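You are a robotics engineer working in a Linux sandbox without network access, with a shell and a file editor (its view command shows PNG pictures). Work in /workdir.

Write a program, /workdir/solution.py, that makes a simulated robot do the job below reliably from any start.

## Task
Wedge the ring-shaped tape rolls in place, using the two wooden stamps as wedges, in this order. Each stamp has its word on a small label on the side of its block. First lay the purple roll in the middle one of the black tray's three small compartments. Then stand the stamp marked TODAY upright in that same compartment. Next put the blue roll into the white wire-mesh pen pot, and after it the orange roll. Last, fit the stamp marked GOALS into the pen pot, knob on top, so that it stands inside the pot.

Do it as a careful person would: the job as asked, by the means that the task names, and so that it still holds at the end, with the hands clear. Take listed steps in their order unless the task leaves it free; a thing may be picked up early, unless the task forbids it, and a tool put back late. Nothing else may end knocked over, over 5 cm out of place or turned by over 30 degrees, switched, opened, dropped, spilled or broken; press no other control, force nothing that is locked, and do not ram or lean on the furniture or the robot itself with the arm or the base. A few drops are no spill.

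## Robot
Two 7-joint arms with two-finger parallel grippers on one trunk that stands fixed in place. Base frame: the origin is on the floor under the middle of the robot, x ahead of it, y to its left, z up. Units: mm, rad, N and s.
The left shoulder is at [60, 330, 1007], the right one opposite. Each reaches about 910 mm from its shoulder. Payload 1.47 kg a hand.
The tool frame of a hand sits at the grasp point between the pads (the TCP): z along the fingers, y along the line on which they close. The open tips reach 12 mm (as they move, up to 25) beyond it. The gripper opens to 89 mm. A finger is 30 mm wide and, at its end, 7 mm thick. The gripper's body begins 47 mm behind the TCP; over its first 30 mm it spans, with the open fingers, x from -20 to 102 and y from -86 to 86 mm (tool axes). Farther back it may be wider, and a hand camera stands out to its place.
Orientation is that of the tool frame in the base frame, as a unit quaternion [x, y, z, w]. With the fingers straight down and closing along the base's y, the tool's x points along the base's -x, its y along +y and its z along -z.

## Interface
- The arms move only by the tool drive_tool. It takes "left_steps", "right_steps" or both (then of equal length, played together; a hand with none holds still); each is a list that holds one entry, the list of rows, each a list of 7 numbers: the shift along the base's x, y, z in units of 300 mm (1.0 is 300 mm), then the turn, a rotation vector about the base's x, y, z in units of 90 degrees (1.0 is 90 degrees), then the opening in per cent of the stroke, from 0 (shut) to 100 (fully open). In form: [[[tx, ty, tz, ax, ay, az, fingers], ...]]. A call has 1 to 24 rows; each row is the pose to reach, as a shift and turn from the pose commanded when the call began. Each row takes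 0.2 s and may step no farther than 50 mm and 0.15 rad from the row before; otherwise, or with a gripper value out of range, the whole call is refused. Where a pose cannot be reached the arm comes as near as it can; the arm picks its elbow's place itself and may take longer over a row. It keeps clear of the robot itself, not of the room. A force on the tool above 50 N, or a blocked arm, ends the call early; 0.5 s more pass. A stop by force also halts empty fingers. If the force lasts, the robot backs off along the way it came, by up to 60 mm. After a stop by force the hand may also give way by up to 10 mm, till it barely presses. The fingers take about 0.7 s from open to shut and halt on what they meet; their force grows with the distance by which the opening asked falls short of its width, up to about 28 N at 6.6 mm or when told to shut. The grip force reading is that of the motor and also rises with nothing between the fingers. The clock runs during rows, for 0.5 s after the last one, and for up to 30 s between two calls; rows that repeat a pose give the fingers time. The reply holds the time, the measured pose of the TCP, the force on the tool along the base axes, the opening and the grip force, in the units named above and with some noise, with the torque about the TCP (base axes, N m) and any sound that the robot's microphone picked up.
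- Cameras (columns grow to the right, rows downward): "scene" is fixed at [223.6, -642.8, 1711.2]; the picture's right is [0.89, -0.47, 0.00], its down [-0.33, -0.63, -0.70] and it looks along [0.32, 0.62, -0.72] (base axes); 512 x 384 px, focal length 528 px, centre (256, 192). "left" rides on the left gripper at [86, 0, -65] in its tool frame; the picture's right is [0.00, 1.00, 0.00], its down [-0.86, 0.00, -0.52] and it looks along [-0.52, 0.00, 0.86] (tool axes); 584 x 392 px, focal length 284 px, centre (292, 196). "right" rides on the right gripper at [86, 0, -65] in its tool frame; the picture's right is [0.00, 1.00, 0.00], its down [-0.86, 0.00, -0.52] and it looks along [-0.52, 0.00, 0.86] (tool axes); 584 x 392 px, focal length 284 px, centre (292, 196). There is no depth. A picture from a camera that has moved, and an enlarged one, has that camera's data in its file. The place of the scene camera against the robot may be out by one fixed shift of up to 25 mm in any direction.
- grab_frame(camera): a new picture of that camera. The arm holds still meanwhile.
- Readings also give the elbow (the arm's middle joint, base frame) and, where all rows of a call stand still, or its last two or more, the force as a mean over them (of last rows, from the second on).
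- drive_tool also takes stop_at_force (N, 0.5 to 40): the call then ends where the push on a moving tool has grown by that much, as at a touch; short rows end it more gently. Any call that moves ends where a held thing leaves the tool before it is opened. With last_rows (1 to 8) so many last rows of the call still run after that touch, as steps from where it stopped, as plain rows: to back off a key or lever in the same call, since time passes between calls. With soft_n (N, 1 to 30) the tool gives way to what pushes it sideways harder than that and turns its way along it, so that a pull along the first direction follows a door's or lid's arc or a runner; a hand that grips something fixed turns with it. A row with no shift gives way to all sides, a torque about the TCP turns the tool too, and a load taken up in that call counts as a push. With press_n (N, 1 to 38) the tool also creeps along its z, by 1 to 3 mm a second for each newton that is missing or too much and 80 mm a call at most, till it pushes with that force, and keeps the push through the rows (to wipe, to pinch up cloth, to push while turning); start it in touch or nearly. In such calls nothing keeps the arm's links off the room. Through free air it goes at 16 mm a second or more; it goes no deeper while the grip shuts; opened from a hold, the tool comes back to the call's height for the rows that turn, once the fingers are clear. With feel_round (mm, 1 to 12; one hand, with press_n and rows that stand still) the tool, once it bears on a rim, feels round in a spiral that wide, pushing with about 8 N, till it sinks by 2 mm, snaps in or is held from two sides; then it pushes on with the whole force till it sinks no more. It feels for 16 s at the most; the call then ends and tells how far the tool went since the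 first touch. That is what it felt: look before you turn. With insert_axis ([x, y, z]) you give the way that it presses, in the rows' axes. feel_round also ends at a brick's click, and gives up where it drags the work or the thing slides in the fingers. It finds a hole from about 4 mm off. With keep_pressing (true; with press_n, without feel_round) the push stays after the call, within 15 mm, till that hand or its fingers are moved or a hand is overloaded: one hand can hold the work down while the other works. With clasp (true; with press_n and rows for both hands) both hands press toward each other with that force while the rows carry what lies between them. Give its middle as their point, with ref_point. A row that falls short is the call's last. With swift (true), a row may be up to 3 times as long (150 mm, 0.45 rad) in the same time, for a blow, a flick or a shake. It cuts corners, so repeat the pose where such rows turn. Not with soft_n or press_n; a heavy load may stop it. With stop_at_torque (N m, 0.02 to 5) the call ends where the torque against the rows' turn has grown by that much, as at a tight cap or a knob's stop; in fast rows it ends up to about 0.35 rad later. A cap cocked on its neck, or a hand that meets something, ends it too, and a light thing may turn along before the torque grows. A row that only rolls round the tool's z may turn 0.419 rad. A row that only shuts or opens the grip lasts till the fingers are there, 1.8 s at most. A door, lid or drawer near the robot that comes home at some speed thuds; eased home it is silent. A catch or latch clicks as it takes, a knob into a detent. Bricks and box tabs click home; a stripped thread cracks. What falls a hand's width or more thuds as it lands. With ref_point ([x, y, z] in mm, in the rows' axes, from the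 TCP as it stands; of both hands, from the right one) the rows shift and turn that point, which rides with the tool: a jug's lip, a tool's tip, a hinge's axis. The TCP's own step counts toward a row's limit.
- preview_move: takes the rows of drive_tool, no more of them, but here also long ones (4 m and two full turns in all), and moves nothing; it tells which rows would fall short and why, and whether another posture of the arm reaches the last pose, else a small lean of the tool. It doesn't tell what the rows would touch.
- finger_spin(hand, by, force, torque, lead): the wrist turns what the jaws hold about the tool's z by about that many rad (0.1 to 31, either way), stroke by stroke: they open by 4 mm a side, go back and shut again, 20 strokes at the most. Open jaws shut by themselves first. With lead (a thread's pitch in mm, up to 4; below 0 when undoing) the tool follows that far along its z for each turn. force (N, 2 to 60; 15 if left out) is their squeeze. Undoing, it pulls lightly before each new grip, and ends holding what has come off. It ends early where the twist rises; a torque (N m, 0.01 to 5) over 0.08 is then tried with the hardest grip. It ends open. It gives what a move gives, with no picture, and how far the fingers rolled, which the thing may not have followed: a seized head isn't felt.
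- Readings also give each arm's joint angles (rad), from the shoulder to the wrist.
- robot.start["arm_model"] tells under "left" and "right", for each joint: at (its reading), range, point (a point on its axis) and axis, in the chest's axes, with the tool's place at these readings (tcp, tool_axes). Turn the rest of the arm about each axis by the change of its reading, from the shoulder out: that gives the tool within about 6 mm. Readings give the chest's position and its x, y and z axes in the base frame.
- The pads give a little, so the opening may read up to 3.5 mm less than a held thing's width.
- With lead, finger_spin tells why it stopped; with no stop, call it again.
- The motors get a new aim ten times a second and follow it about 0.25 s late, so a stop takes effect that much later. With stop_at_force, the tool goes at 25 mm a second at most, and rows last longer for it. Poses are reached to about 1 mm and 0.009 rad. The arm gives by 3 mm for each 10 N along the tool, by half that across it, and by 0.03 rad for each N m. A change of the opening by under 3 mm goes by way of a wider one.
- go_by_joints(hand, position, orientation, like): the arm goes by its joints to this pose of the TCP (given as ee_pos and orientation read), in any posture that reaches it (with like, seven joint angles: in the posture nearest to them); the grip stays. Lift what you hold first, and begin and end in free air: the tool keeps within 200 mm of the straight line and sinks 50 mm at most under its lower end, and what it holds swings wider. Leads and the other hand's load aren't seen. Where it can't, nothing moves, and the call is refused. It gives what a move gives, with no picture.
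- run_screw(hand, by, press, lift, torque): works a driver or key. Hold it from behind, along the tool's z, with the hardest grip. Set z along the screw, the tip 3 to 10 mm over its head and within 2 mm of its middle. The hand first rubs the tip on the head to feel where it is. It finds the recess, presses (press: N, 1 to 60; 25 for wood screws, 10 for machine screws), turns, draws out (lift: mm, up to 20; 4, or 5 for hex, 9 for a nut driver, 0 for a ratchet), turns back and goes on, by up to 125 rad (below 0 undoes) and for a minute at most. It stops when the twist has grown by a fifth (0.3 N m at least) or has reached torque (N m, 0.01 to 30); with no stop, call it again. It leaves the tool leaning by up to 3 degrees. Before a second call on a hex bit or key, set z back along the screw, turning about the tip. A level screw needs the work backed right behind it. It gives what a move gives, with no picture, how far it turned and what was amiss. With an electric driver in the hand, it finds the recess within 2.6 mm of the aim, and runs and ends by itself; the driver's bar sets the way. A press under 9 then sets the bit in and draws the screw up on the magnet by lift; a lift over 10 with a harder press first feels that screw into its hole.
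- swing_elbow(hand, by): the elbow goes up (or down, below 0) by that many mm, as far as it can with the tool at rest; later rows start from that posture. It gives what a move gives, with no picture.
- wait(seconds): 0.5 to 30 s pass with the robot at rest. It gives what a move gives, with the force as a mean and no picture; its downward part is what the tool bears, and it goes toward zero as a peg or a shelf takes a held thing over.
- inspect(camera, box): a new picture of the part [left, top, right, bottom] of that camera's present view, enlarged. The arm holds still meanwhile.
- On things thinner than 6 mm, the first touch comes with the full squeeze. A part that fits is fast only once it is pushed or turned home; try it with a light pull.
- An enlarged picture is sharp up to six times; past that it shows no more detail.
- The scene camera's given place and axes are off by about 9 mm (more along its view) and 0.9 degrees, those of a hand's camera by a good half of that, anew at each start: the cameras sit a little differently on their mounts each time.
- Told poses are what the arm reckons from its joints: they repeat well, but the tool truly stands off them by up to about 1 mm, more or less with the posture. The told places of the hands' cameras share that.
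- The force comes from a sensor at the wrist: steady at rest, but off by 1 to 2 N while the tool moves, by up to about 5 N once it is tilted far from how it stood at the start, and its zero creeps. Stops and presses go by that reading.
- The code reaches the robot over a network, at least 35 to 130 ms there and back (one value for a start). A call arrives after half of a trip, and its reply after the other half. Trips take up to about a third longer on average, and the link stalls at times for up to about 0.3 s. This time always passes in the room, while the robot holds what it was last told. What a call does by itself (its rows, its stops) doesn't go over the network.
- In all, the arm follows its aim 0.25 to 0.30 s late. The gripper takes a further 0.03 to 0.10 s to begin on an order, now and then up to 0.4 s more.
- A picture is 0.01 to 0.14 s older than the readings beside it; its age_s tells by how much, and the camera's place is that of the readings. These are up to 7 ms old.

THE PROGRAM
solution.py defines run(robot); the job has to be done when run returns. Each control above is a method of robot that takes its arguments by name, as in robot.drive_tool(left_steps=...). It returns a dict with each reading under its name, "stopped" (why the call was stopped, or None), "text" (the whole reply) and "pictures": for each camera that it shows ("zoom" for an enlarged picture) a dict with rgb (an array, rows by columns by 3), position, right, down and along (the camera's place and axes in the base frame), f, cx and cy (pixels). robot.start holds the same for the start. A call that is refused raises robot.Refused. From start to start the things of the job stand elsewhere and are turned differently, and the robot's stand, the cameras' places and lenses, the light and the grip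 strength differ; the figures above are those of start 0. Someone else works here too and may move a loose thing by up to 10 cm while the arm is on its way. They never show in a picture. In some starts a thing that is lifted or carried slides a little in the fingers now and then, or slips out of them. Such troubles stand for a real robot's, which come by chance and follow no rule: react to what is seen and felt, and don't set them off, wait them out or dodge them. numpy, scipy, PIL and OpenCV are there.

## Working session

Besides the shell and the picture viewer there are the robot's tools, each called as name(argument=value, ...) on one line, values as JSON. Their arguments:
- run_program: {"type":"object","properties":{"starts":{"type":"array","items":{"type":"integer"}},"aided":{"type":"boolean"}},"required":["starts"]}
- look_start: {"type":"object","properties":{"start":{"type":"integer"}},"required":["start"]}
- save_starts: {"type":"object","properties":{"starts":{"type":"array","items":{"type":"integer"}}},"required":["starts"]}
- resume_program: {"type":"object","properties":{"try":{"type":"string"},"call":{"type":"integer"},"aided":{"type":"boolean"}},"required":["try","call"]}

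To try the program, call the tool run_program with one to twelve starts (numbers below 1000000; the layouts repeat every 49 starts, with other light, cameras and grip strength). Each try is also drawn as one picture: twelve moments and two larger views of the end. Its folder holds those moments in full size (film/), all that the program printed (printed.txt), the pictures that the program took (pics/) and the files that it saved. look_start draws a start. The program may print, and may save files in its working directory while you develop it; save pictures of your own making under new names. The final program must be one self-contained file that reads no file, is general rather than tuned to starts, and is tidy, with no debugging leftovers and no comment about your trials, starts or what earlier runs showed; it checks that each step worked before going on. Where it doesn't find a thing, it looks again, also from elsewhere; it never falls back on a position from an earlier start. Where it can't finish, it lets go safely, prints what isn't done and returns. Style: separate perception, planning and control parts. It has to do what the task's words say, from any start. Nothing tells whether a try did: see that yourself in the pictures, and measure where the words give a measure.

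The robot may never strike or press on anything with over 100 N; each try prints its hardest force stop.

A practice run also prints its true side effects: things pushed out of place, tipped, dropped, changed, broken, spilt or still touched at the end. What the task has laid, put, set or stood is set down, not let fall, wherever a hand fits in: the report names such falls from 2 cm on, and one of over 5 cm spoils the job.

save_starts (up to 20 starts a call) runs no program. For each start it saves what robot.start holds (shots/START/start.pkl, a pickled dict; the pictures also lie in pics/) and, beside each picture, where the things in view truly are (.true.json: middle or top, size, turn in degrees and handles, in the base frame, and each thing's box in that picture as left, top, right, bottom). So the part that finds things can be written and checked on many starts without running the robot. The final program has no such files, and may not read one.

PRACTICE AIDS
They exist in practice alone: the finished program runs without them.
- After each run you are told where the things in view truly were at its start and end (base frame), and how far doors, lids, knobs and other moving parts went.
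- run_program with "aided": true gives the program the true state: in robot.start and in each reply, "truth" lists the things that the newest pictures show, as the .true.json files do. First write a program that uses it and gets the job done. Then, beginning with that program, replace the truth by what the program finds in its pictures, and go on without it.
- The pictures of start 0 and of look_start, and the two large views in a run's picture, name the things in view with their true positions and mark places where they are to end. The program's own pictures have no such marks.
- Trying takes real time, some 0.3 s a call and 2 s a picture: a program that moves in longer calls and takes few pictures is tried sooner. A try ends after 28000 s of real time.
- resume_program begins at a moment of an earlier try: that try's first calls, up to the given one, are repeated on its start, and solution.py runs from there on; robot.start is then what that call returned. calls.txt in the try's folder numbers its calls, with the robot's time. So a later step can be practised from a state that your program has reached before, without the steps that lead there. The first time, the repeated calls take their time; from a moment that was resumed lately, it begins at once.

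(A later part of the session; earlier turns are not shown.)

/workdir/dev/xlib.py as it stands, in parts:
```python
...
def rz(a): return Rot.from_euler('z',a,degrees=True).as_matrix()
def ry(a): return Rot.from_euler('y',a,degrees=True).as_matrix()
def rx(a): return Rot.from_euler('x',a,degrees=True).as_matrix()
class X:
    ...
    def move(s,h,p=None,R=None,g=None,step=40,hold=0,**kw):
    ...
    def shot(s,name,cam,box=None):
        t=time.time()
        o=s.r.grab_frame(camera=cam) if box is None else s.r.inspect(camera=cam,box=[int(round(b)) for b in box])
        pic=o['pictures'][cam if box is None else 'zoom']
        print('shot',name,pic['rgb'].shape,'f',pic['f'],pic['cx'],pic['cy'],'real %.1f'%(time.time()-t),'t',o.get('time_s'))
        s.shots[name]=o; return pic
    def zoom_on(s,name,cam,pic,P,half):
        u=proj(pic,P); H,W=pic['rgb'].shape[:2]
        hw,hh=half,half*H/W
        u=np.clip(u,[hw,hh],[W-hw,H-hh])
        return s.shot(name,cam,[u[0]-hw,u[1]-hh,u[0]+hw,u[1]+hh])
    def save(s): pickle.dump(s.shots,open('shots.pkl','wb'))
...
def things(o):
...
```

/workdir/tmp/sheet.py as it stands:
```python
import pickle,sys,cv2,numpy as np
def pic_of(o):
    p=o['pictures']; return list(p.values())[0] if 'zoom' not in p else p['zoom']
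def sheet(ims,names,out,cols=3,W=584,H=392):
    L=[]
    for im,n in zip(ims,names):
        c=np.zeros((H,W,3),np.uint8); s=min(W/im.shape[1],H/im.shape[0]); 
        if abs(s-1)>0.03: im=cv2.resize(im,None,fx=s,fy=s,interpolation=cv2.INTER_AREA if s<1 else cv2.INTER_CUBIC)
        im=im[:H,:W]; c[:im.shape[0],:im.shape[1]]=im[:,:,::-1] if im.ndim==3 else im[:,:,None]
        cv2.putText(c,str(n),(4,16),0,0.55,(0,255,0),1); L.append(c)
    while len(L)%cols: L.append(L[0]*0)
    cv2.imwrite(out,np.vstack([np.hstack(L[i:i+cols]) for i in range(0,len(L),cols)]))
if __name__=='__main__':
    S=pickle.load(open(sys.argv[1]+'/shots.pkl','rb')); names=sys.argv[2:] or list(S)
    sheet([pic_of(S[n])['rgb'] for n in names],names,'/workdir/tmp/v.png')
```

View /workdir/tmp/v1.png

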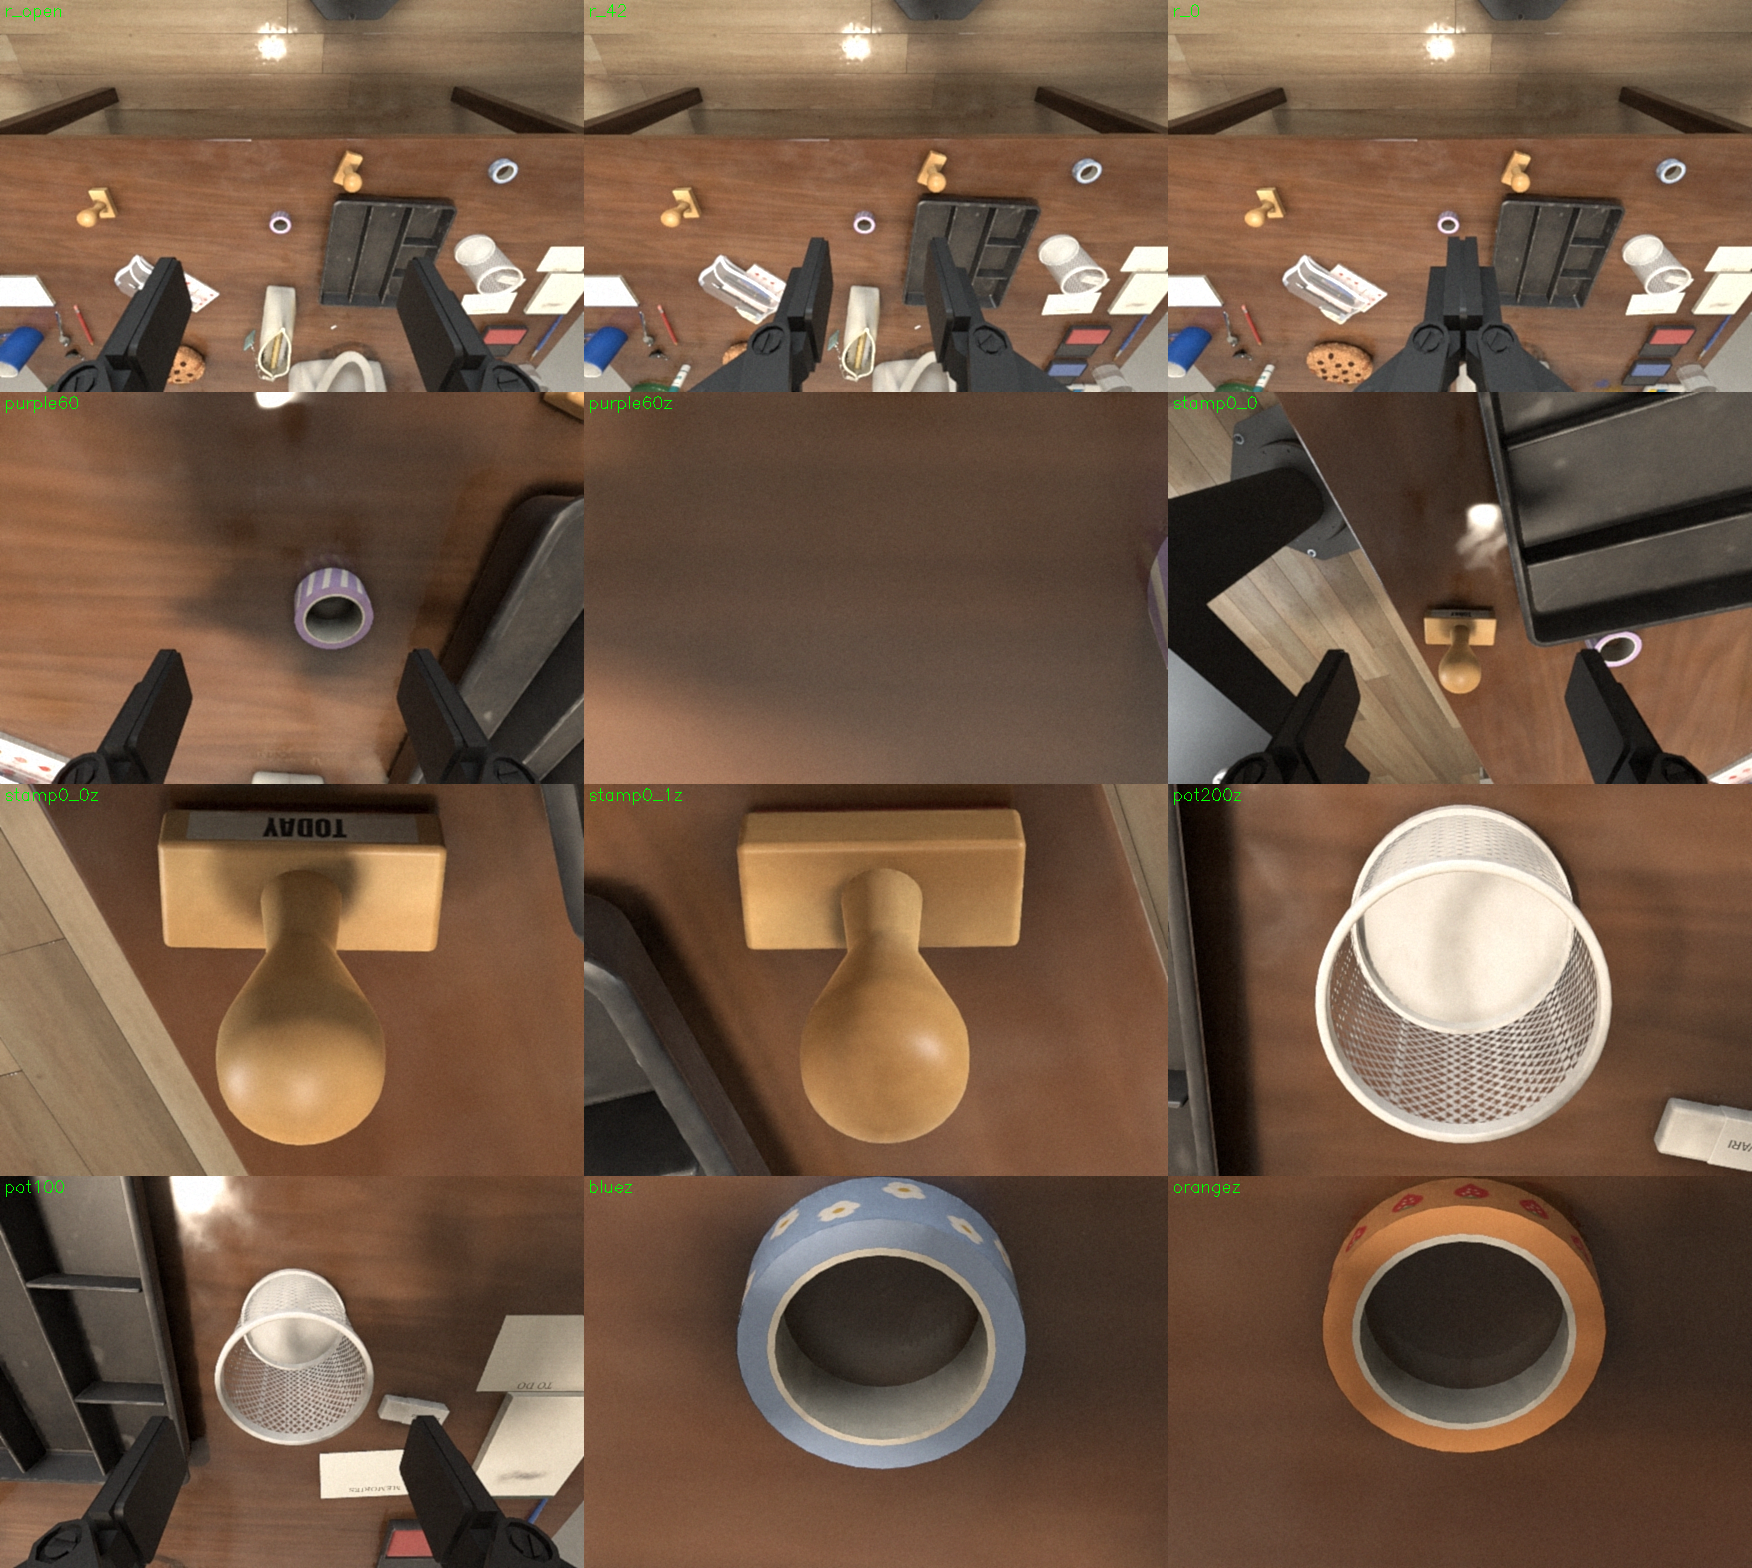

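View /workdir/tmp/v.png

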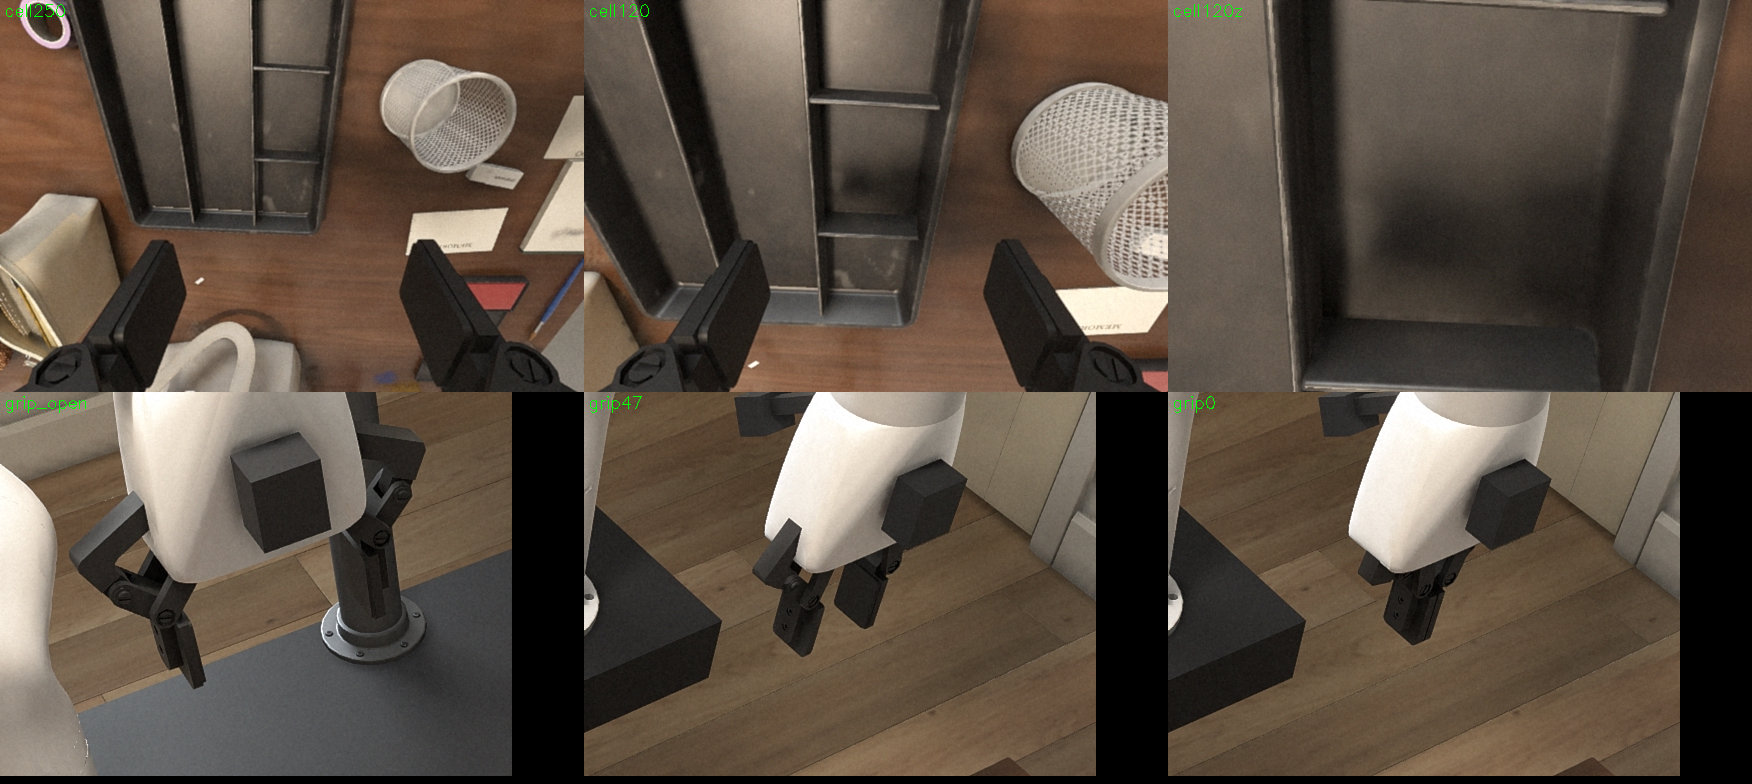

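```bash
cd /workdir; cat >> dev/xlib.py <<'E'

class Kin:
    def __init__(s,start,h):
        m=start['arm_model'][h]; A=np.array(start['chest axes'],float).T; c=np.array(start['chest position'],float)
        s.at=np.array(m['at']); s.lim=np.array(m['range']); s.pt=np.array(m['point'])@A.T+c
        s.ax=np.array(m['axis'])@A.T; s.ax/=np.linalg.norm(s.ax,axis=1)[:,None]
        s.tcp=A@np.array(m['tcp'])+c; s.R0=A@np.array(m['tool_axes']).T; s.S=s.pt[0]
    def fk(s,q):
        R=np.eye(3); t=np.zeros(3); P=[];A=[]
        for i in range(7):
            P.append(R@s.pt[i]+t); A.append(R@s.ax[i])
            r=Rot.from_rotvec(s.ax[i]*(q[i]-s.at[i])).as_matrix()
            t=t+R@(s.pt[i]-r@s.pt[i]); R=R@r
        return R@s.tcp+t,R@s.R0,np.array(P),np.array(A)
    def ik(s,p,R):
        az=np.arctan2(*(p-s.S)[[1,0]])
        q=np.array([az*s.ax[0][2],0.3,0,1.4,0,1.3,0.])
        for it in range(100):
            p1,R1,P,A=s.fk(q)
            e=np.r_[(p-p1)/300,Rot.from_matrix(R@R1.T).as_rotvec()]
            J=np.vstack([np.cross(A,p1-P).T/300,A.T]); J[:,2]=0
            d=J.T@np.linalg.solve(J@J.T+1e-4*np.eye(6),e); d*=min(1,0.3/max(abs(d).max(),1e-9))
            q=q+d; q[6]=(q[6]+np.pi)%(2*np.pi)-np.pi; q=np.clip(q,s.lim[:,0],s.lim[:,1])
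            if abs(e).max()<1e-4: return q
        return None
def tool(yaw,tilt=0):
    """camera side toward yaw (deg); tilt leans the fingers toward that side"""
    return rz(yaw)@ry(-tilt)@np.diag([1.,-1,-1])
def sync(s,h,o):
    s.last=o; s.p[h]=np.array(o[h+'_ee_pos'],float); s.R[h]=Rot.from_quat(o[h+'_orientation']).as_matrix()
_mv=X.move
def mv(s,h,*a,**k):
    o=_mv(s,h,*a,**k); sync(s,h,o)
    ex=[l for l in o['text'].split('\n') if not l.startswith(('time_s','left_','right_','chest','left joints','right joints'))]
    if ex: print('    >>',ex)
    return o
X.move=mv
def jump(s,h,p,R):
    p=np.array(p,float); q=Kin(s.r.start,h).ik(p,R); t=time.time()
    o=s.r.go_by_joints(hand=h,position=p.tolist(),orientation=Rot.from_matrix(R).as_quat().tolist(),**({} if q is None else {'like':q.tolist()}))
    sync(s,h,o); print(h,'jump',p.round(),s.p[h],None if q is None else q.round(2),o[h+'_joint angles'],o['stopped'],'t',o['time_s'],'real %.1f'%(time.time()-t)); return o
X.jump=jump
def tr(s,cam,name=None):
    s.n+=1; s.shot(name or f'n{s.n}',cam); o=s.shots[name or f'n{s.n}']; T=things(o); s.T.update({k:v for k,v in T.items() if k!='stamps'})
    for t in T['stamps']:
        i=int(np.argmin([np.linalg.norm(np.array(t['centre'])-u['centre']) for u in s.T['stamps']])) if not hasattr(s,'held') or s.held is None else None
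        if i is not None: s.T['stamps'][i]=t
    print('   T',[(k,v['centre'],v['yaw'],v['tilt']) for k,v in T.items() if k not in('stamps','cell')],[(v['centre'],v['yaw'],v['tilt']) for v in T['stamps']],T.get('cell',{}).get('top'))
    return T
X.tr=tr
E
cat > dev/x2.py <<'E'
def wrap(a,c=0,per=180): return (a-c+per/2)%per-per/2+c
def run(robot):
    x=X(robot); x.T=T=things(robot.start); x.held=None
    pc=lambda w:w/0.889
    def pick_roll(h,c,yaw,bite):
        for k in range(2):
            P=np.array(T[c]['centre']); 
            if k==0: x.jump(h,[P[0],P[1],930],tool(yaw))
            x.move(h,[P[0],P[1],850],tool(yaw),g=pc(62)); x.tr(h)
        P=np.array(T[c]['centre']); top=750+T[c]['size'][2]
        x.move(h,[P[0],P[1],top+40],tool(yaw)); x.move(h,[P[0],P[1],top+22-bite],tool(yaw),step=8,hold=1)
        x.move(h,g=0,hold=3); x.tr(h,c+'_grip')
        x.move(h,[P[0],P[1],910],tool(yaw),step=20); x.tr(h,c+'_held')
        return x.p[h]-np.array(T[c]['centre'])
    def pick_stamp(h,i,yaw):
        P=np.array(T['stamps'][i]['centre']); x.jump(h,[P[0],P[1],950],tool(yaw)); x.move(h,[P[0],P[1],890],tool(yaw),g=pc(55)); x.tr(h)
        P=np.array(T['stamps'][i]['centre']); x.move(h,[P[0],P[1],890],tool(yaw))
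        x.move(h,[P[0],P[1],824],tool(yaw),step=15,hold=1); x.move(h,g=0,hold=3); x.tr(h,f'stamp{i}_grip')
        x.held=i; x.move(h,[P[0],P[1],950],tool(yaw),step=20); x.tr(h,f'stamp{i}_held')
    try:
        C=np.array(T['cell']['top']); cy=wrap(T['cell']['yaw'],40); u=rz(cy)@[1,0,0]
        h='right'; off=pick_roll(h,'purple',cy,8); print('off',off)
        Q=C+u*17
        x.move(h,[Q[0],Q[1],900],tool(cy)); x.move(h,[Q[0],Q[1],830],tool(cy)); x.tr(h,'purple_over')
        x.move(h,[Q[0],Q[1],780],tool(cy),step=5,stop_at_force=3); x.tr(h,'purple_down')
        x.move(h,g=pc(47),hold=3); x.move(h,x.p[h]+[0,0,70],step=15); x.tr(h,'purple_done'); x.move(h,x.p[h]+[0,0,80])
        sy=T['stamps'][0]['yaw']; y0=wrap(sy+90,0); pick_stamp(h,0,y0)
        Q=C-u*23
        x.move(h,[Q[0],Q[1],950],tool(cy)); x.move(h,[Q[0],Q[1],875],tool(cy)); x.tr(h,'stamp_over')
        x.move(h,[Q[0],Q[1],820],tool(cy),step=5,stop_at_force=3); x.tr(h,'stamp_down')
        x.move(h,g=pc(50),hold=3); x.move(h,x.p[h]+[0,0,70],step=15); x.held=None; x.tr(h,'stamp_done'); x.move(h,x.p[h]+[0,0,80])
        x.jump(h,[400,-400,1000],tool(0))
        h='left'
        for c,bite in(('blue',6),('orange',5)):
            off=pick_roll(h,c,-30,bite); print('off',off)
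            Q=np.array(T['pot']['centre'])
            x.move(h,[Q[0],Q[1],910],tool(-30)); x.tr(h,c+'_over'); Q=np.array(T['pot']['centre']);x.move(h,[Q[0],Q[1],890],tool(-30))
            x.move(h,[Q[0],Q[1],800],tool(-30),step=5,stop_at_force=2); x.tr(h,c+'_down')
            x.move(h,x.p[h]+[0,0,3],step=5)
            x.move(h,g=pc(45),hold=3); x.tr(h,c+'_open'); x.move(h,x.p[h]+[0,0,70],step=10); x.tr(h,c+'_done'); x.move(h,x.p[h]+[0,0,40])
        x.jump(h,[400,450,1000],tool(0))
        h='right'; sy=T['stamps'][1]['yaw']; y0=wrap(sy+90,0); pick_stamp(h,1,y0)
        Q=np.array(T['pot']['centre'])
        x.move(h,[Q[0],Q[1],950],tool(45)); x.move(h,[Q[0],Q[1],935],tool(45),hold=1); x.tr(h,'g_over')
        x.move(h,[Q[0],Q[1],820],tool(45),step=5,stop_at_force=3); x.tr(h,'g_down')
        x.move(h,g=pc(40),hold=3); x.move(h,x.p[h]+[0,0,70],step=15); x.tr(h,'g_done'); x.move(h,x.p[h]+[0,0,80])
    finally: x.save()
E
cat dev/xlib.py dev/x2.py > solution.py
```

```text
(no output)
```

run_program(starts=[20], aided=true)

```text
start 20: the program ran to its end; ended at 113 s after 104 calls; force stops 2, the hardest at 58 N; side effects: stamp on the floor; pen pot was pushed out of place; washi blue is still touched; pen pot is still touched; picture: runs/004_start20/film.png
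truly, at the start (base frame, mm): washi tape roll middle [605.0, -283.0, 760.0], turned 73.0 degrees; tray top [592.0, -29.0, 754.0], turned -93.0 degrees; rubber stamp middle [444.0, -417.0, 789.0], turned 150.0 degrees; washi tape roll middle [469.0, 222.0, 757.0], turned -6.0 degrees; pen pot middle [456.0, 109.0, 799.0], turned 34.0 degrees; washi tape roll middle [544.0, 428.0, 755.0], turned 70.0 degrees; rubber stamp middle [534.0, -589.0, 789.0], turned -89.0 degrees; pen pot top [456.0, 109.0, 754.0], turned 34.0 degrees; drawer tray middle [665.0, -33.0, 767.0], turned -93.0 degrees
truly, at the end (base frame, mm): washi tape roll middle [597.0, -12.0, 764.0], turned 74.0 degrees; tray top [595.0, -29.0, 754.0], turned -93.0 degrees; rubber stamp middle [591.0, -53.0, 793.0], turned 177.0 degrees; washi tape roll middle [400.0, 449.0, 975.0], turned 24.0 degrees; pen pot middle [401.0, 449.0, 965.0], turned 64.0 degrees; washi tape roll middle [545.0, 428.0, 755.0], turned 70.0 degrees; rubber stamp middle [-533.0, 750.0, 15.0], turned -33.0 degrees; pen pot top [401.0, 449.0, 920.0], turned 64.0 degrees; index card middle [698.0, 410.0, 750.0], its own corners [[661.0, 462.0, 750.0], [661.0, 357.0, 750.0], [735.0, 357.0, 750.0], [735.0, 462.0, 750.0]], 100% lying open; eraser middle [755.0, 300.0, 756.0], turned -102.0 degrees; drawer tray middle [668.0, -33.0, 767.0], turned -93.0 degrees
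truly, parts that move: yellow notebook cover turns from 0 (shut) to 180 (open) degrees: 0 at the start, 0 to 0 on the way, 0 at the end; pink sticker book cover turns from 0 (shut) to 180 (open) degrees: -0 at the start, -0 to -0 on the way, -0 at the end
r as the arm can: row 1 (row 1: the arm is stretched; short by 38.0 mm and 0.035 rad)', 'stops so far: 2, the hardest at 58 N']
right to [401. 449. 935.] got [423.3 266.4 948.8] F [0.6, -0.2, -0.5] w 30.8 27.7 stop None t 107.3 real 1.2 []
    >> ['right hand out of reach, approached as far as the arm can: row 1 (row 1: the arm is stretched; short by 36.0 mm and 0.035 rad)', 'stops so far: 2, the hardest at 58 N']
shot g_over (392, 584, 3) f 283.6 292.0 196.0 real 0.6 t None
   T [('purple', [597.0, -12.0, 764.0], 74.0, 0), ('blue', [400.0, 449.0, 975.0], 24.0, 1), ('pot', [401.0, 449.0, 965.0], 64.0, 0), ('orange', [545.0, 428.0, 755.0], 70.0, 0)] [([591.0, -53.0, 793.0], 177.0, 0), ([423.0, 266.0, 914.0], -52.0, 1)] [595.0, -29.0, 754.0]
right to [401. 449. 820.] got [419.1 270.7 941.5] F [0.2, 0.1, -0.6] w 30.8 27.8 stop None t 109.3 real 1.2 []
    >> ['right hand out of reach, approached as far as the arm can: row 2 (row 2: the arm is stretched; short by 6.0 mm and 0.0 rad)', 'stops so far: 2, the hardest at 58 N']
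shot g_down (392, 584, 3) f 283.6 292.0 196.0 real 0.5 t None
   T [('purple', [597.0, -12.0, 764.0], 74.0, 0), ('blue', [400.0, 449.0, 975.0], 24.0, 1), ('pot', [401.0, 449.0, 965.0], 64.0, 0), ('orange', [545.0, 428.0, 755.0], 70.0, 0)] [([591.0, -53.0, 793.0], 177.0, 0), ([419.0, 270.0, 906.0], -52.0, 1)] [595.0, -29.0, 754.0]
right to [419.1 270.7 941.5] got [419.1 270.7 941.5] F [0.4, 0.0, 0.0] w 40.0 0.1 stop None t 111.0 real 1.3 []
    >> ['heard: thud, thud, thud', 'stops so far: 2, the hardest at 58 N']
right to [ 419.1  270.7 1011.5] got [418.4 269.5 947.8] F [0.1, -0.4, 0.0] w 40.0 0.0 stop None t 111.8 real 1.5 []
    >> ['right hand out of reach, approached as far as the arm can: row 1 (row 1: the arm is stretched; short by 8.0 mm and 0.0 rad)', 'heard: thud, thud, thud', 'stops so far: 2, the hardest at 58 N']
shot g_done (392, 584, 3) f 283.6 292.0 196.0 real 0.7 t None
   T [('purple', [597.0, -12.0, 764.0], 74.0, 0), ('blue', [400.0, 449.0, 975.0], 24.0, 0), ('pot', [401.0, 449.0, 965.0], 64.0, 0), ('orange', [545.0, 428.0, 755.0], 70.0, 0)] [([591.0, -53.0, 793.0], 177.0, 0), ([-642.0, 729.0, 44.0], 170.0, 116)] [595.0, -29.0, 754.0]
right to [ 418.4  269.5 1027.8] got [417.6 268.5 952.5] F [0.4, -0.1, -0.9] w 40.0 0.0 stop None t 112.9 real 1.3 []
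    >> ['right hand out of reach, approached as far as the arm can: row 1 (row 1: the arm is stretched; short by 35.0 mm and 0.0 rad)', 'stops so far: 2, the hardest at 58 N']
```

```bash
cd /workdir; cat > tmp/log.py <<'E'
import sys,re
for l in open(sys.argv[1]+'/printed.txt'):
    l=l.rstrip()
    if l.startswith('shot'):
        n=l.split()[1]; continue
    l=re.sub(r'\.0\b','',l); l=re.sub(r' real [\d.]+( \[\])?','',l); l=re.sub(r' +',' ',l)
    print((n+l if l.startswith(' T') else l)[:int(sys.argv[2]) if len(sys.argv)>2 else 200])
E
python3 tmp/log.py runs/004_start20 190 | head -75;  python3 tmp/sheet.py runs/004_start20 purple_held purple_over purple_down purple_done stamp0_held stamp_over stamp_down blue_over blue_down
```

```text
right jump [ 605. -283. 930.] [ 605.2 -283.2 929.6] [ 0.09 0.29 0. 1.78 -0. 1.07 -1.43] [0.077, 0.291, 0.009, 1.778, -0.002, 1.077, -1.428] None t 2.2
right to [ 605. -283. 850.] got [ 604.3 -282.5 850.3] F [-0.4, -0.1, -0.4] w 62 0 stop None t 3.3
n1 T [('purple', [605, -283, 760], 73, 0), ('blue', [469, 222, 757], -6, 0), ('pot', [456, 109, 799], 34, 0), ('orange', [544, 428, 755], 70, 0)] [([444, -417, 789], 150, 0), ([534, -589, 78
right to [ 605. -283. 850.] got [ 605.7 -283.1 849.4] F [-0.1, 0.3, -0.1] w 62 0.1 stop None t 4.2
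n2 T [('purple', [605, -283, 760], 73, 0), ('blue', [469, 222, 757], -6, 0), ('pot', [456, 109, 799], 34, 0), ('orange', [544, 428, 755], 70, 0)] [([444, -417, 789], 150, 0), ([534, -589, 78
right to [ 605. -283. 810.] got [ 605. -283.3 810.9] F [0, 0.4, -0.2] w 62 0 stop None t 5.9
right to [ 605. -283. 784.] got [ 605.5 -283.1 783.8] F [-0.2, 0.1, 0.1] w 62 0 stop None t 8.2
right to [ 605.5 -283.1 783.8] got [ 605.5 -283.1 783.7] F [-0.1, 0, -0.1] w 41.2 27.7 stop None t 9.8
purple_grip T [('purple', [605, -283, 760], 74, 0), ('blue', [469, 222, 757], -6, 0), ('pot', [456, 109, 799], 34, 0), ('orange', [544, 428, 755], 70, 0)] [([444, -417, 789], 150, 0), ([534,
right to [ 605. -283. 910.] got [ 603.7 -282.9 909.9] F [0.1, -0.1, -0.3] w 41.2 27.7 stop None t 11.9
purple_held T [('purple', [604, -283, 886], 74, 0), ('blue', [469, 222, 757], -6, 0), ('pot', [456, 109, 799], 34, 0), ('orange', [544, 428, 755], 70, 0)] [([444, -417, 789], 150, 0), ([534,
off [-0.3 0.1 23.9]
right to [592.9 -12. 900. ] got [592.7 -11.4 900.2] F [0.2, -0.1, -0.4] w 41.2 27.2 stop None t 14.1
right to [592.9 -12. 830. ] got [593.1 -12.7 829.6] F [0, 0.1, 0.1] w 41.2 27.1 stop None t 15.3
purple_over T [('purple', [593, -13, 806], 74, 0), ('blue', [469, 222, 757], -6, 0), ('pot', [456, 109, 799], 34, 0), ('orange', [544, 428, 755], 70, 0)] [([444, -417, 789], 150, 0), ([534, 
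right to [592.9 -12. 780. ] got [593.7 -11.7 787.5] F [0.2, -0.2, 0.3] w 41.2 27.7 stop stopped in row 10 (right hand): the force on the tool changed by as much as was asked; the commanded p
 >> ["stopped in row 10 (right hand): the force on the tool changed by as much as was asked; the commanded pose now lies on the row's line, as far along as the tool got"]
purple_down T [('purple', [594, -12, 764], 74, 0), ('blue', [469, 222, 757], -6, 0), ('pot', [456, 109, 799], 34, 0), ('orange', [544, 428, 755], 70, 0)] [([444, -417, 789], 150, 0), ([534, 
right to [593.7 -11.7 787.5] got [593.5 -11.7 787.3] F [-0.5, -0.2, -0.4] w 46.8 0 stop None t 19.8
right to [593.5 -11.7 857.3] got [593.9 -12.4 857.8] F [0.3, -0.3, -0.1] w 47.2 0.1 stop None t 21.4
purple_done T [('purple', [596, -12, 764], 74, 0), ('blue', [469, 222, 757], -6, 0), ('pot', [456, 109, 799], 34, 0), ('orange', [544, 428, 755], 70, 0)] [([444, -417, 789], 150, 0), ([534, 
right to [593.9 -12.4 937.8] got [593.5 -12.6 937.4] F [-0.2, -0.1, -0.6] w 47.2 0.1 stop None t 22.4
right jump [ 444. -417. 950.] [ 443.8 -417.3 949.9] [-0.22 -0.23 0. 2.34 -0. 1.04 -1.27] [-0.194, -0.236, -0.03, 2.34, -0.003, 1.033, -1.267] None t 24.4
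right to [ 444. -417. 890.] got [ 443.8 -416.5 889.8] F [0.7, 0.1, 0] w 55.2 0.1 stop None t 25.4
n8 T [('purple', [596, -12, 764], 74, 0), ('blue', [469, 222, 757], -6, 0), ('pot', [456, 109, 799], 34, 0), ('orange', [544, 428, 755], 70, 0)] [([444, -417, 789], 150, 0), ([534, -589, 789
right to [ 444. -417. 890.] got [ 444.4 -417.3 889.9] F [-0.1, -0.3, 0] w 55.2 0 stop None t 26.3
right to [ 444. -417. 824.] got [ 444.1 -417. 824.5] F [0.4, -0.1, 0] w 55.2 0 stop None t 28.1
right to [ 444.1 -417. 824.5] got [ 444. -416.9 824.4] F [0.2, -0.2, -0.1] w 30.8 28.1 stop None t 29.9
stamp0_grip T [('purple', [596, -12, 764], 74, 0), ('blue', [469, 222, 757], -6, 0), ('pot', [456, 109, 799], 34, 0), ('orange', [544, 428, 755], 70, 0)] [([444, -417, 789], 150, 0), ([534, 
right to [ 444. -417. 950.] got [ 443.9 -417. 950.6] F [0.5, -0.2, -0.9] w 30.8 28.3 stop None t 31.9
stamp0_held T [('purple', [596, -12, 764], 74, 0), ('blue', [469, 222, 757], -6, 0), ('pot', [456, 109, 799], 34, 0), ('orange', [544, 428, 755], 70, 0)] [([444, -417, 915], 150, 0), ([534, 
right to [590.8 -52. 950. ] got [590.8 -51.3 949.5] F [0.3, 0.1, -0.6] w 30.8 27.6 stop None t 34.6
right to [590.8 -52. 875. ] got [591.5 -52.4 875.6] F [0, 0.1, -0.2] w 30.8 28.3 stop None t 35.6
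stamp_over T [('purple', [596, -12, 764], 74, 0), ('blue', [469, 222, 757], -6, 0), ('pot', [456, 109, 799], 34, 0), ('orange', [544, 428, 755], 70, 0)] [([592, -53, 840], 177, 0), ([534, -5
right to [590.8 -52. 820. ] got [591.1 -51.9 828.5] F [0.3, -0.1, 0.3] w 30.8 28.3 stop stopped in row 12 (right hand): the force on the tool changed by as much as was asked; the commanded p
 >> ["stopped in row 12 (right hand): the force on the tool changed by as much as was asked; the commanded pose now lies on the row's line, as far along as the tool got"]
stamp_down T [('purple', [597, -12, 764], 74, 0), ('blue', [469, 222, 757], -6, 0), ('pot', [456, 109, 799], 34, 0), ('orange', [544, 428, 755], 70, 0)] [([591, -53, 793], 177, 1), ([534, -5
right to [591.1 -51.9 828.5] got [590.2 -52.2 828.7] F [0.4, 0, 0] w 50 0.1 stop None t 40.6
right to [590.2 -52.2 898.7] got [590.2 -53.1 898. ] F [0.3, -0.3, -0.1] w 50 0 stop None t 42.2
stamp_done T [('purple', [597, -12, 764], 74, 0), ('blue', [469, 222, 757], -6, 0), ('pot', [456, 109, 799], 34, 0), ('orange', [544, 428, 755], 70, 0)] [([591, -53, 793], 177, 0), ([534, -5
right to [590.2 -53.1 978. ] got [590.1 -52.1 979.2] F [-0.2, 0.1, -0.1] w 50 0 stop None t 43.4
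right jump [ 400. -400. 1000.] [ 399.7 -400.4 999.8] [-0.2 -0.44 0. 2.37 -0. 1.21 -0.2 ] [-0.195, -0.442, -0.009, 2.372, 0, 1.208, -0.206] None t 45.2
left jump [469. 222. 930.] [469.1 222.2 929.6] [ 0.26 -0.11 0. 2.28 0. 0.98 -0.27] [0.333, -0.108, -0.075, 2.271, -0.007, 0.981, -0.26] None t 48.5
left to [469. 222. 850.] got [468.9 222. 851.2] F [0.3, 0.1, 0.1] w 62 0.1 stop None t 49.5
n14 T [('purple', [597, -12, 764], 74, 0), ('blue', [469, 222, 757], -6, 0), ('pot', [456, 109, 799], 34, 0), ('orange', [544, 428, 755], 70, 0)] [([591, -53, 793], 177, 0), ([534, -589, 789
left to [469. 222. 850.] got [469. 221.5 849. ] F [-0.2, 0, -0.3] w 62 0 stop None t 50.4
n15 T [('purple', [597, -12, 764], 74, 0), ('blue', [469, 222, 757], -6, 0), ('pot', [456, 109, 799], 34, 0), ('orange', [544, 428, 755], 70, 0)] [([591, -53, 793], 177, 0), ([534, -589, 789
left to [469. 222. 805.] got [468.5 222.5 805.1] F [-0.1, 0.5, -0.1] w 62 0 stop None t 51.4
left to [469. 222. 781.] got [469.4 221.3 781. ] F [-0.3, 0.1, 0.1] w 62 0 stop None t 53
left to [469.4 221.3 781. ] got [469.4 221.3 780.9] F [0, 0.1, 0.1] w 42 27.6 stop None t 54.6
blue_grip T [('purple', [597, -12, 764], 74, 0), ('blue', [469, 222, 758], -6, 0), ('pot', [456, 109, 799], 34, 0), ('orange', [544, 428, 755], 70, 0)] [([591, -53, 793], 177, 0), ([534, -58
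left to [469. 222. 910.] got [469.1 223. 909.8] F [0.2, 0.3, 0] w 42 27.7 stop None t 56.7
blue_held T [('purple', [597, -12, 764], 74, 0), ('blue', [469, 223, 887], -6, 0), ('pot', [456, 109, 799], 34, 0), ('orange', [544, 428, 755], 70, 0)] [([591, -53, 793], 177, 0), ([534, -58
off [ 0.1 0. 22.8]
left to [456. 109. 910.] got [455.9 108.8 910.3] F [-0.2, 0.3, -0.8] w 42 28.3 stop None t 58
blue_over T [('purple', [597, -12, 764], 74, 0), ('blue', [455, 109, 887], -6, 0), ('pot', [456, 109, 799], 34, 0), ('orange', [544, 428, 755], 70, 0)] [([591, -53, 793], 177, 0), ([534, -58
left to [456. 109. 890.] got [455.8 108.5 889.8] F [0, -0.2, 0] w 42 28 stop None t 58.8
left to [456. 109. 800.] got [455.9 109.2 831.6] F [0.1, -0.7, 0.7] w 42 28.2 stop stopped in row 14 (left hand): the force on the tool changed by as much as was asked; the commanded pose no
 >> ["stopped in row 14 (left hand): the force on the tool changed by as much as was asked; the commanded pose now lies on the row's line, as far along as the tool got"]
blue_down T [('purple', [597, -12, 764], 74, 0), ('blue', [455, 109, 808], -6, 0), ('pot', [457, 109, 799], 34, 0), ('orange', [544, 428, 755], 70, 0)] [([591, -53, 793], 177, 0), ([534, -58
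left to [455.9 109.2 834.6] got [455.7 109.4 834.8] F [0, 0, -0.7] w 42 27.7 stop None t 63
left to [455.7 109.4 834.8] got [455.8 109.3 834.9] F [0, 0.4, -0.3] w 42 0.1 stop None t 64.6
blue_open T [('purple', [597, -12, 764], 74, 0), ('blue', [455, 110, 811], -6, 0), ('pot', [457, 109, 799], 34, 0), ('orange', [544, 428, 755], 70, 0)] [([591, -53, 793], 177, 0), ([534, -58
left to [455.8 109.3 904.9] got [455.6 109. 904. ] F [0.1, -0.1, -1.8] w 42 0 stop None t 66.7
blue_done T [('purple', [597, -12, 764], 74, 0), ('blue', [455, 109, 880], -6, 0), ('pot', [456, 108, 868], 34, 0), ('orange', [544, 428, 755], 70, 0)] [([591, -53, 793], 177, 0), ([534, -58
left to [455.6 109. 944. ] got [456.1 108.6 945. ] F [-0.1, 0.2, -1.2] w 42 0 stop None t 67.7
left jump [544. 428. 930.] [544. 427.1 929.5] [-0.2 0.12 0. 2.01 0. 1.01 -0.72] [-0.176, 0.117, -0.024, 2.012, 0.007, 1.014, -0.73] None t 70.1
left to [544. 428. 850.] got [543.8 427.9 850.1] F [-0.2, -0.2, -2] w 42 0.1 stop None t 71.2
n22 T [('purple', [597, -12, 764], 74, 0), ('blue', [543, 428, 826], -6, 0), ('pot', [545, 427, 814], 33, 0), ('orange', [544, 428, 755], 70, 0)] [([591, -53, 793], 177, 0), ([534, -589, 789
left to [544. 428. 850.] got [544.3 429.1 850.6] F [0.1, -0.1, -1.2] w 42 0 stop None t 72.8
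n23 T [('purple', [597, -12, 764], 74, 0), ('blue', [544, 429, 827], -6, 0), ('pot', [545, 428, 815], 34, 0), ('orange', [544, 428, 755], 70, 0)] [([591, -53, 793], 177, 0), ([534, -589, 789
left to [544. 428. 800.] got [555.5 430.5 842.5] F [-0.5, -0.1, 1.9] w 42.8 0.1 stop stopped in row 2 (left hand): the force on the tool passed its limit at 53 N (the readings are from after
 >> ['stops so far: 1, the hardest at 53 N', 'stopped in row 2 (left hand): the force on the tool passed its limit at 53 N (the readings are from after the stop); the commanded pose is now t
left to [544. 428. 777.] got [558.2 430.5 842.2] F [-1.4, -0.5, 4.9] w 42.4 0 stop stopped in row 6 (left hand): the force on the tool passed its limit at 58 N (the readings are from after t
 >> ['stops so far: 2, the hardest at 58 N', 'stopped in row 6 (left hand): the force on the tool passed its limit at 58 N (the readings are from after the stop); the commanded pose is now tException ignored on flushing sys.stdout:
BrokenPipeError: [Errno 32] Broken pipe
```

View /workdir/tmp/v.png

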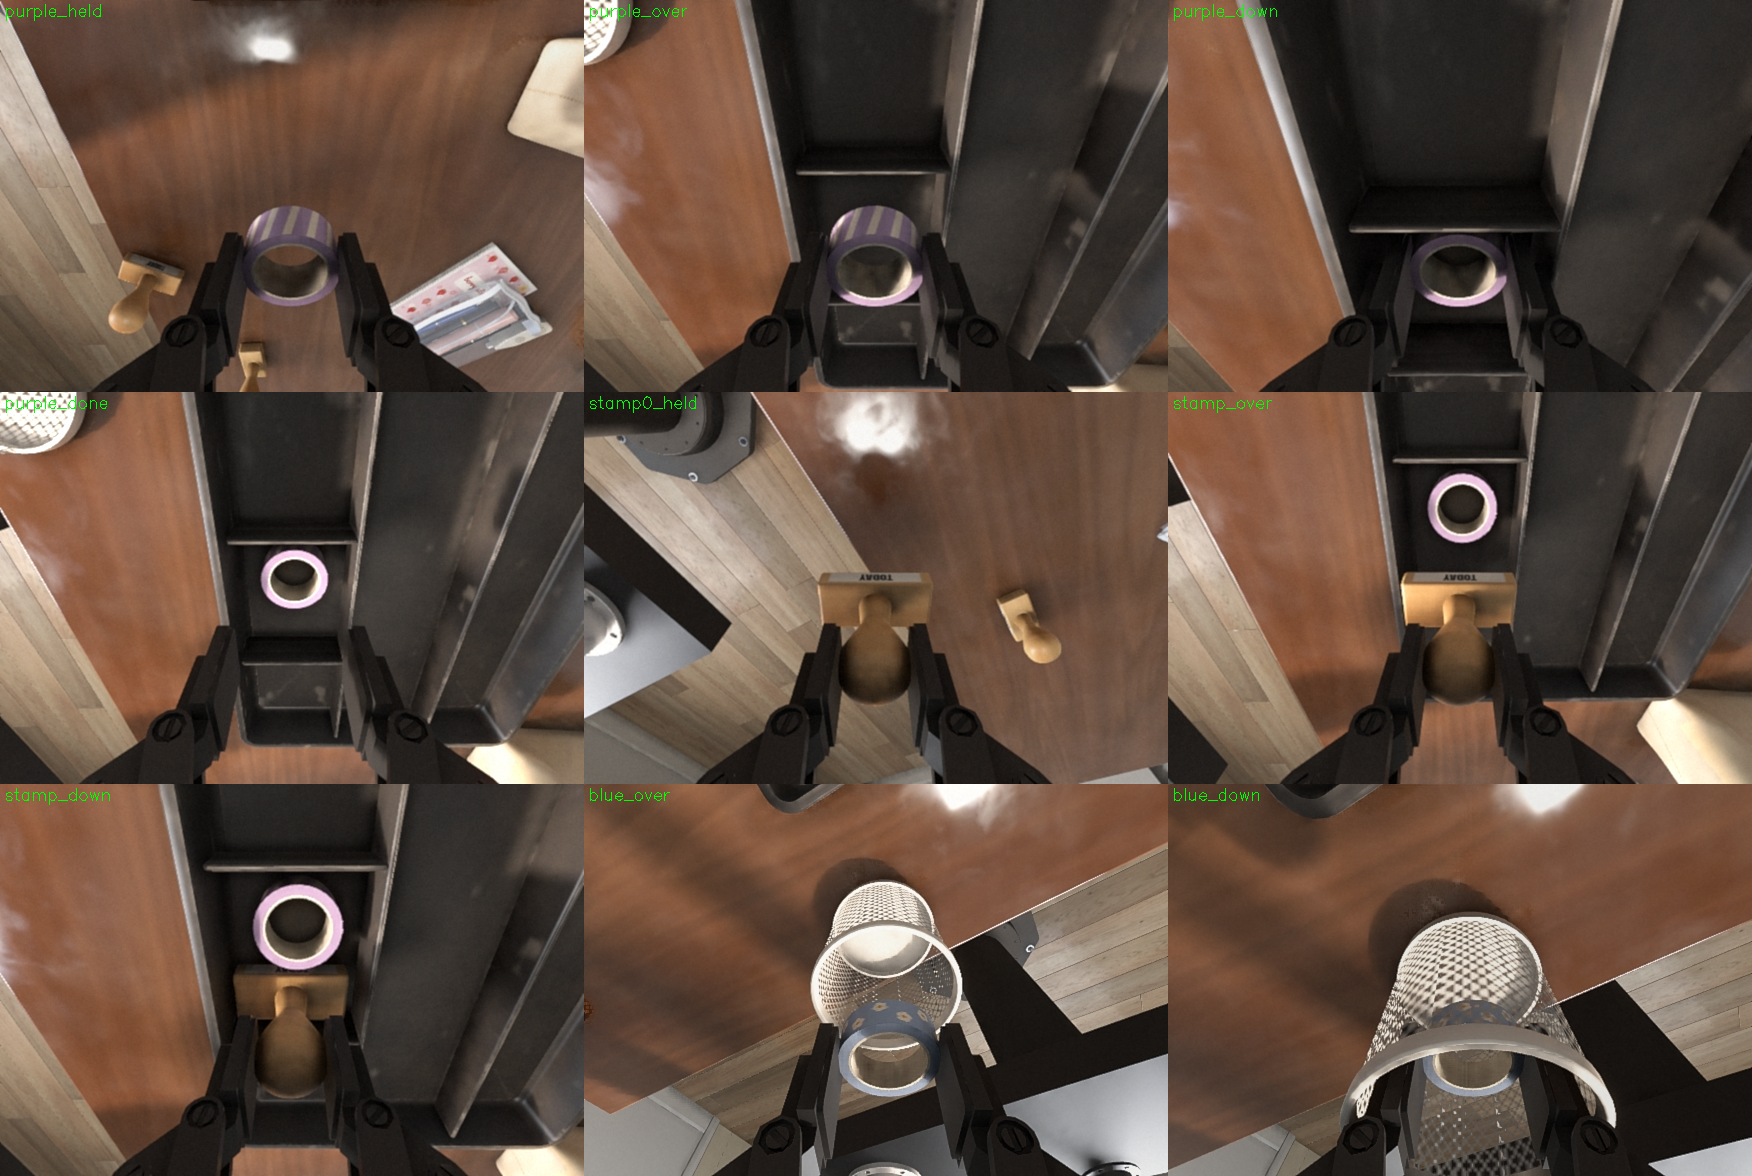

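```bash
cd /workdir; cat >> dev/xlib.py <<'E'
def wrap(a,c=0,per=180): return (a-c+per/2)%per-per/2+c
pc=lambda w:w/0.889
def pick_roll(x,h,c,yaw,bite):
    T=x.T
    for k in range(2):
        P=np.array(T[c]['centre'])
        if k==0: x.jump(h,[P[0],P[1],930],tool(yaw))
        x.move(h,[P[0],P[1],850],tool(yaw),g=pc(62)); x.tr(h)
    P=np.array(T[c]['centre']); top=750+T[c]['size'][2]
    x.move(h,[P[0],P[1],top+40],tool(yaw)); x.move(h,[P[0],P[1],top+22-bite],tool(yaw),step=8,hold=1)
    x.move(h,g=0,hold=3)
    x.move(h,[P[0],P[1],910],tool(yaw),step=20); x.tr(h,c+'_held')
def pick_stamp(x,h,i,yaw):
    T=x.T
    P=np.array(T['stamps'][i]['centre']); x.jump(h,[P[0],P[1],950],tool(yaw)); x.move(h,[P[0],P[1],890],tool(yaw),g=pc(55)); x.tr(h)
    P=np.array(T['stamps'][i]['centre']); x.move(h,[P[0],P[1],890],tool(yaw))
    x.move(h,[P[0],P[1],824],tool(yaw),step=15,hold=1); x.move(h,g=0,hold=3)
    x.held=i; x.move(h,[P[0],P[1],950],tool(yaw),step=20); x.tr(h,f'stamp{i}_held')
E
cat > dev/x3.py <<'E'
def run(robot):
    x=X(robot); x.T=T=things(robot.start); x.held=None
    try:
        h='left'; Q=np.array(T['pot']['centre'])
        x.jump(h,[Q[0],Q[1],920],tool(-30)); x.move(h,g=pc(30),hold=2); x.tr(h); Q=np.array(T['pot']['centre'])
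        x.move(h,[Q[0],Q[1],920],tool(-30))
        for z in [864,858,852,848,844,840,837,834,831,828,825]:
            x.move(h,[Q[0],Q[1],z],tool(-30),g=pc(20),step=10,hold=2); o=x.move(h,g=pc(60),hold=4)
            print('PROFILE',o['left_ee_pos'][2],o['left_grip_width'],o['left_wrist_force'])
            x.move(h,g=pc(20),hold=3)
        x.move(h,[Q[0],Q[1],920],tool(-30),step=10); x.tr(h)
        for c,bite,z in(('blue',6,862),('orange',5,862)):
            pick_roll(x,h,c,-30,bite)
            Q=np.array(T['pot']['centre'])
            x.move(h,[Q[0],Q[1],910],tool(-30)); x.tr(h,c+'_over'); Q=np.array(T['pot']['centre']);x.move(h,[Q[0],Q[1],890],tool(-30))
            x.move(h,[Q[0],Q[1],z],tool(-30),step=5,stop_at_force=2); x.tr(h,c+'_down')
            x.move(h,g=pc(47),hold=3); x.move(h,x.p[h]+[0,0,70],step=10); x.tr(h,c+'_done'); x.move(h,x.p[h]+[0,0,40])
        x.jump(h,[400,450,1000],tool(0))
        h='right'; sy=T['stamps'][1]['yaw']; y0=wrap(sy+90,0); pick_stamp(x,h,1,y0)
        Q=np.array(T['pot']['centre'])
        x.move(h,[Q[0],Q[1],950],tool(45)); x.move(h,[Q[0],Q[1],935],tool(45),hold=1); x.tr(h,'g_over')
        x.move(h,[Q[0],Q[1],820],tool(45),step=5,stop_at_force=3); x.tr(h,'g_down')
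        x.move(h,g=pc(38),hold=3); x.move(h,x.p[h]+[0,0,70],step=15); x.tr(h,'g_done'); x.move(h,x.p[h]+[0,0,80])
        # side views of the right gripper by the left camera
        x.jump('right',[480,-60,1050],tool(90)); 
        Rl=tool(0); a=np.array([-0.52,0,0.86]); Rl=rx(-(90-31.1))@tool(90)
        x.jump('left',[480,150,1010],rx(-90+0)@np.eye(3)@tool(90)@Rot.from_euler('y',31.1,degrees=True).as_matrix())
        p=x.shot('side','left')
        for w in(89,42,0):
            x.move('right',g=pc(w) if w<89 else 100,hold=3); x.zoom_on(f'front{w}','left',p,x.p['right']+[0,0,15],110)
        x.move('right',R=tool(0),g=pc(42),hold=3); x.zoom_on('side42','left',p,x.p['right']+[0,0,15],146); x.shot('sidefull','left')
    finally: x.save()
E
cat dev/xlib.py dev/x3.py > solution.py
```

```text
(no output)
```

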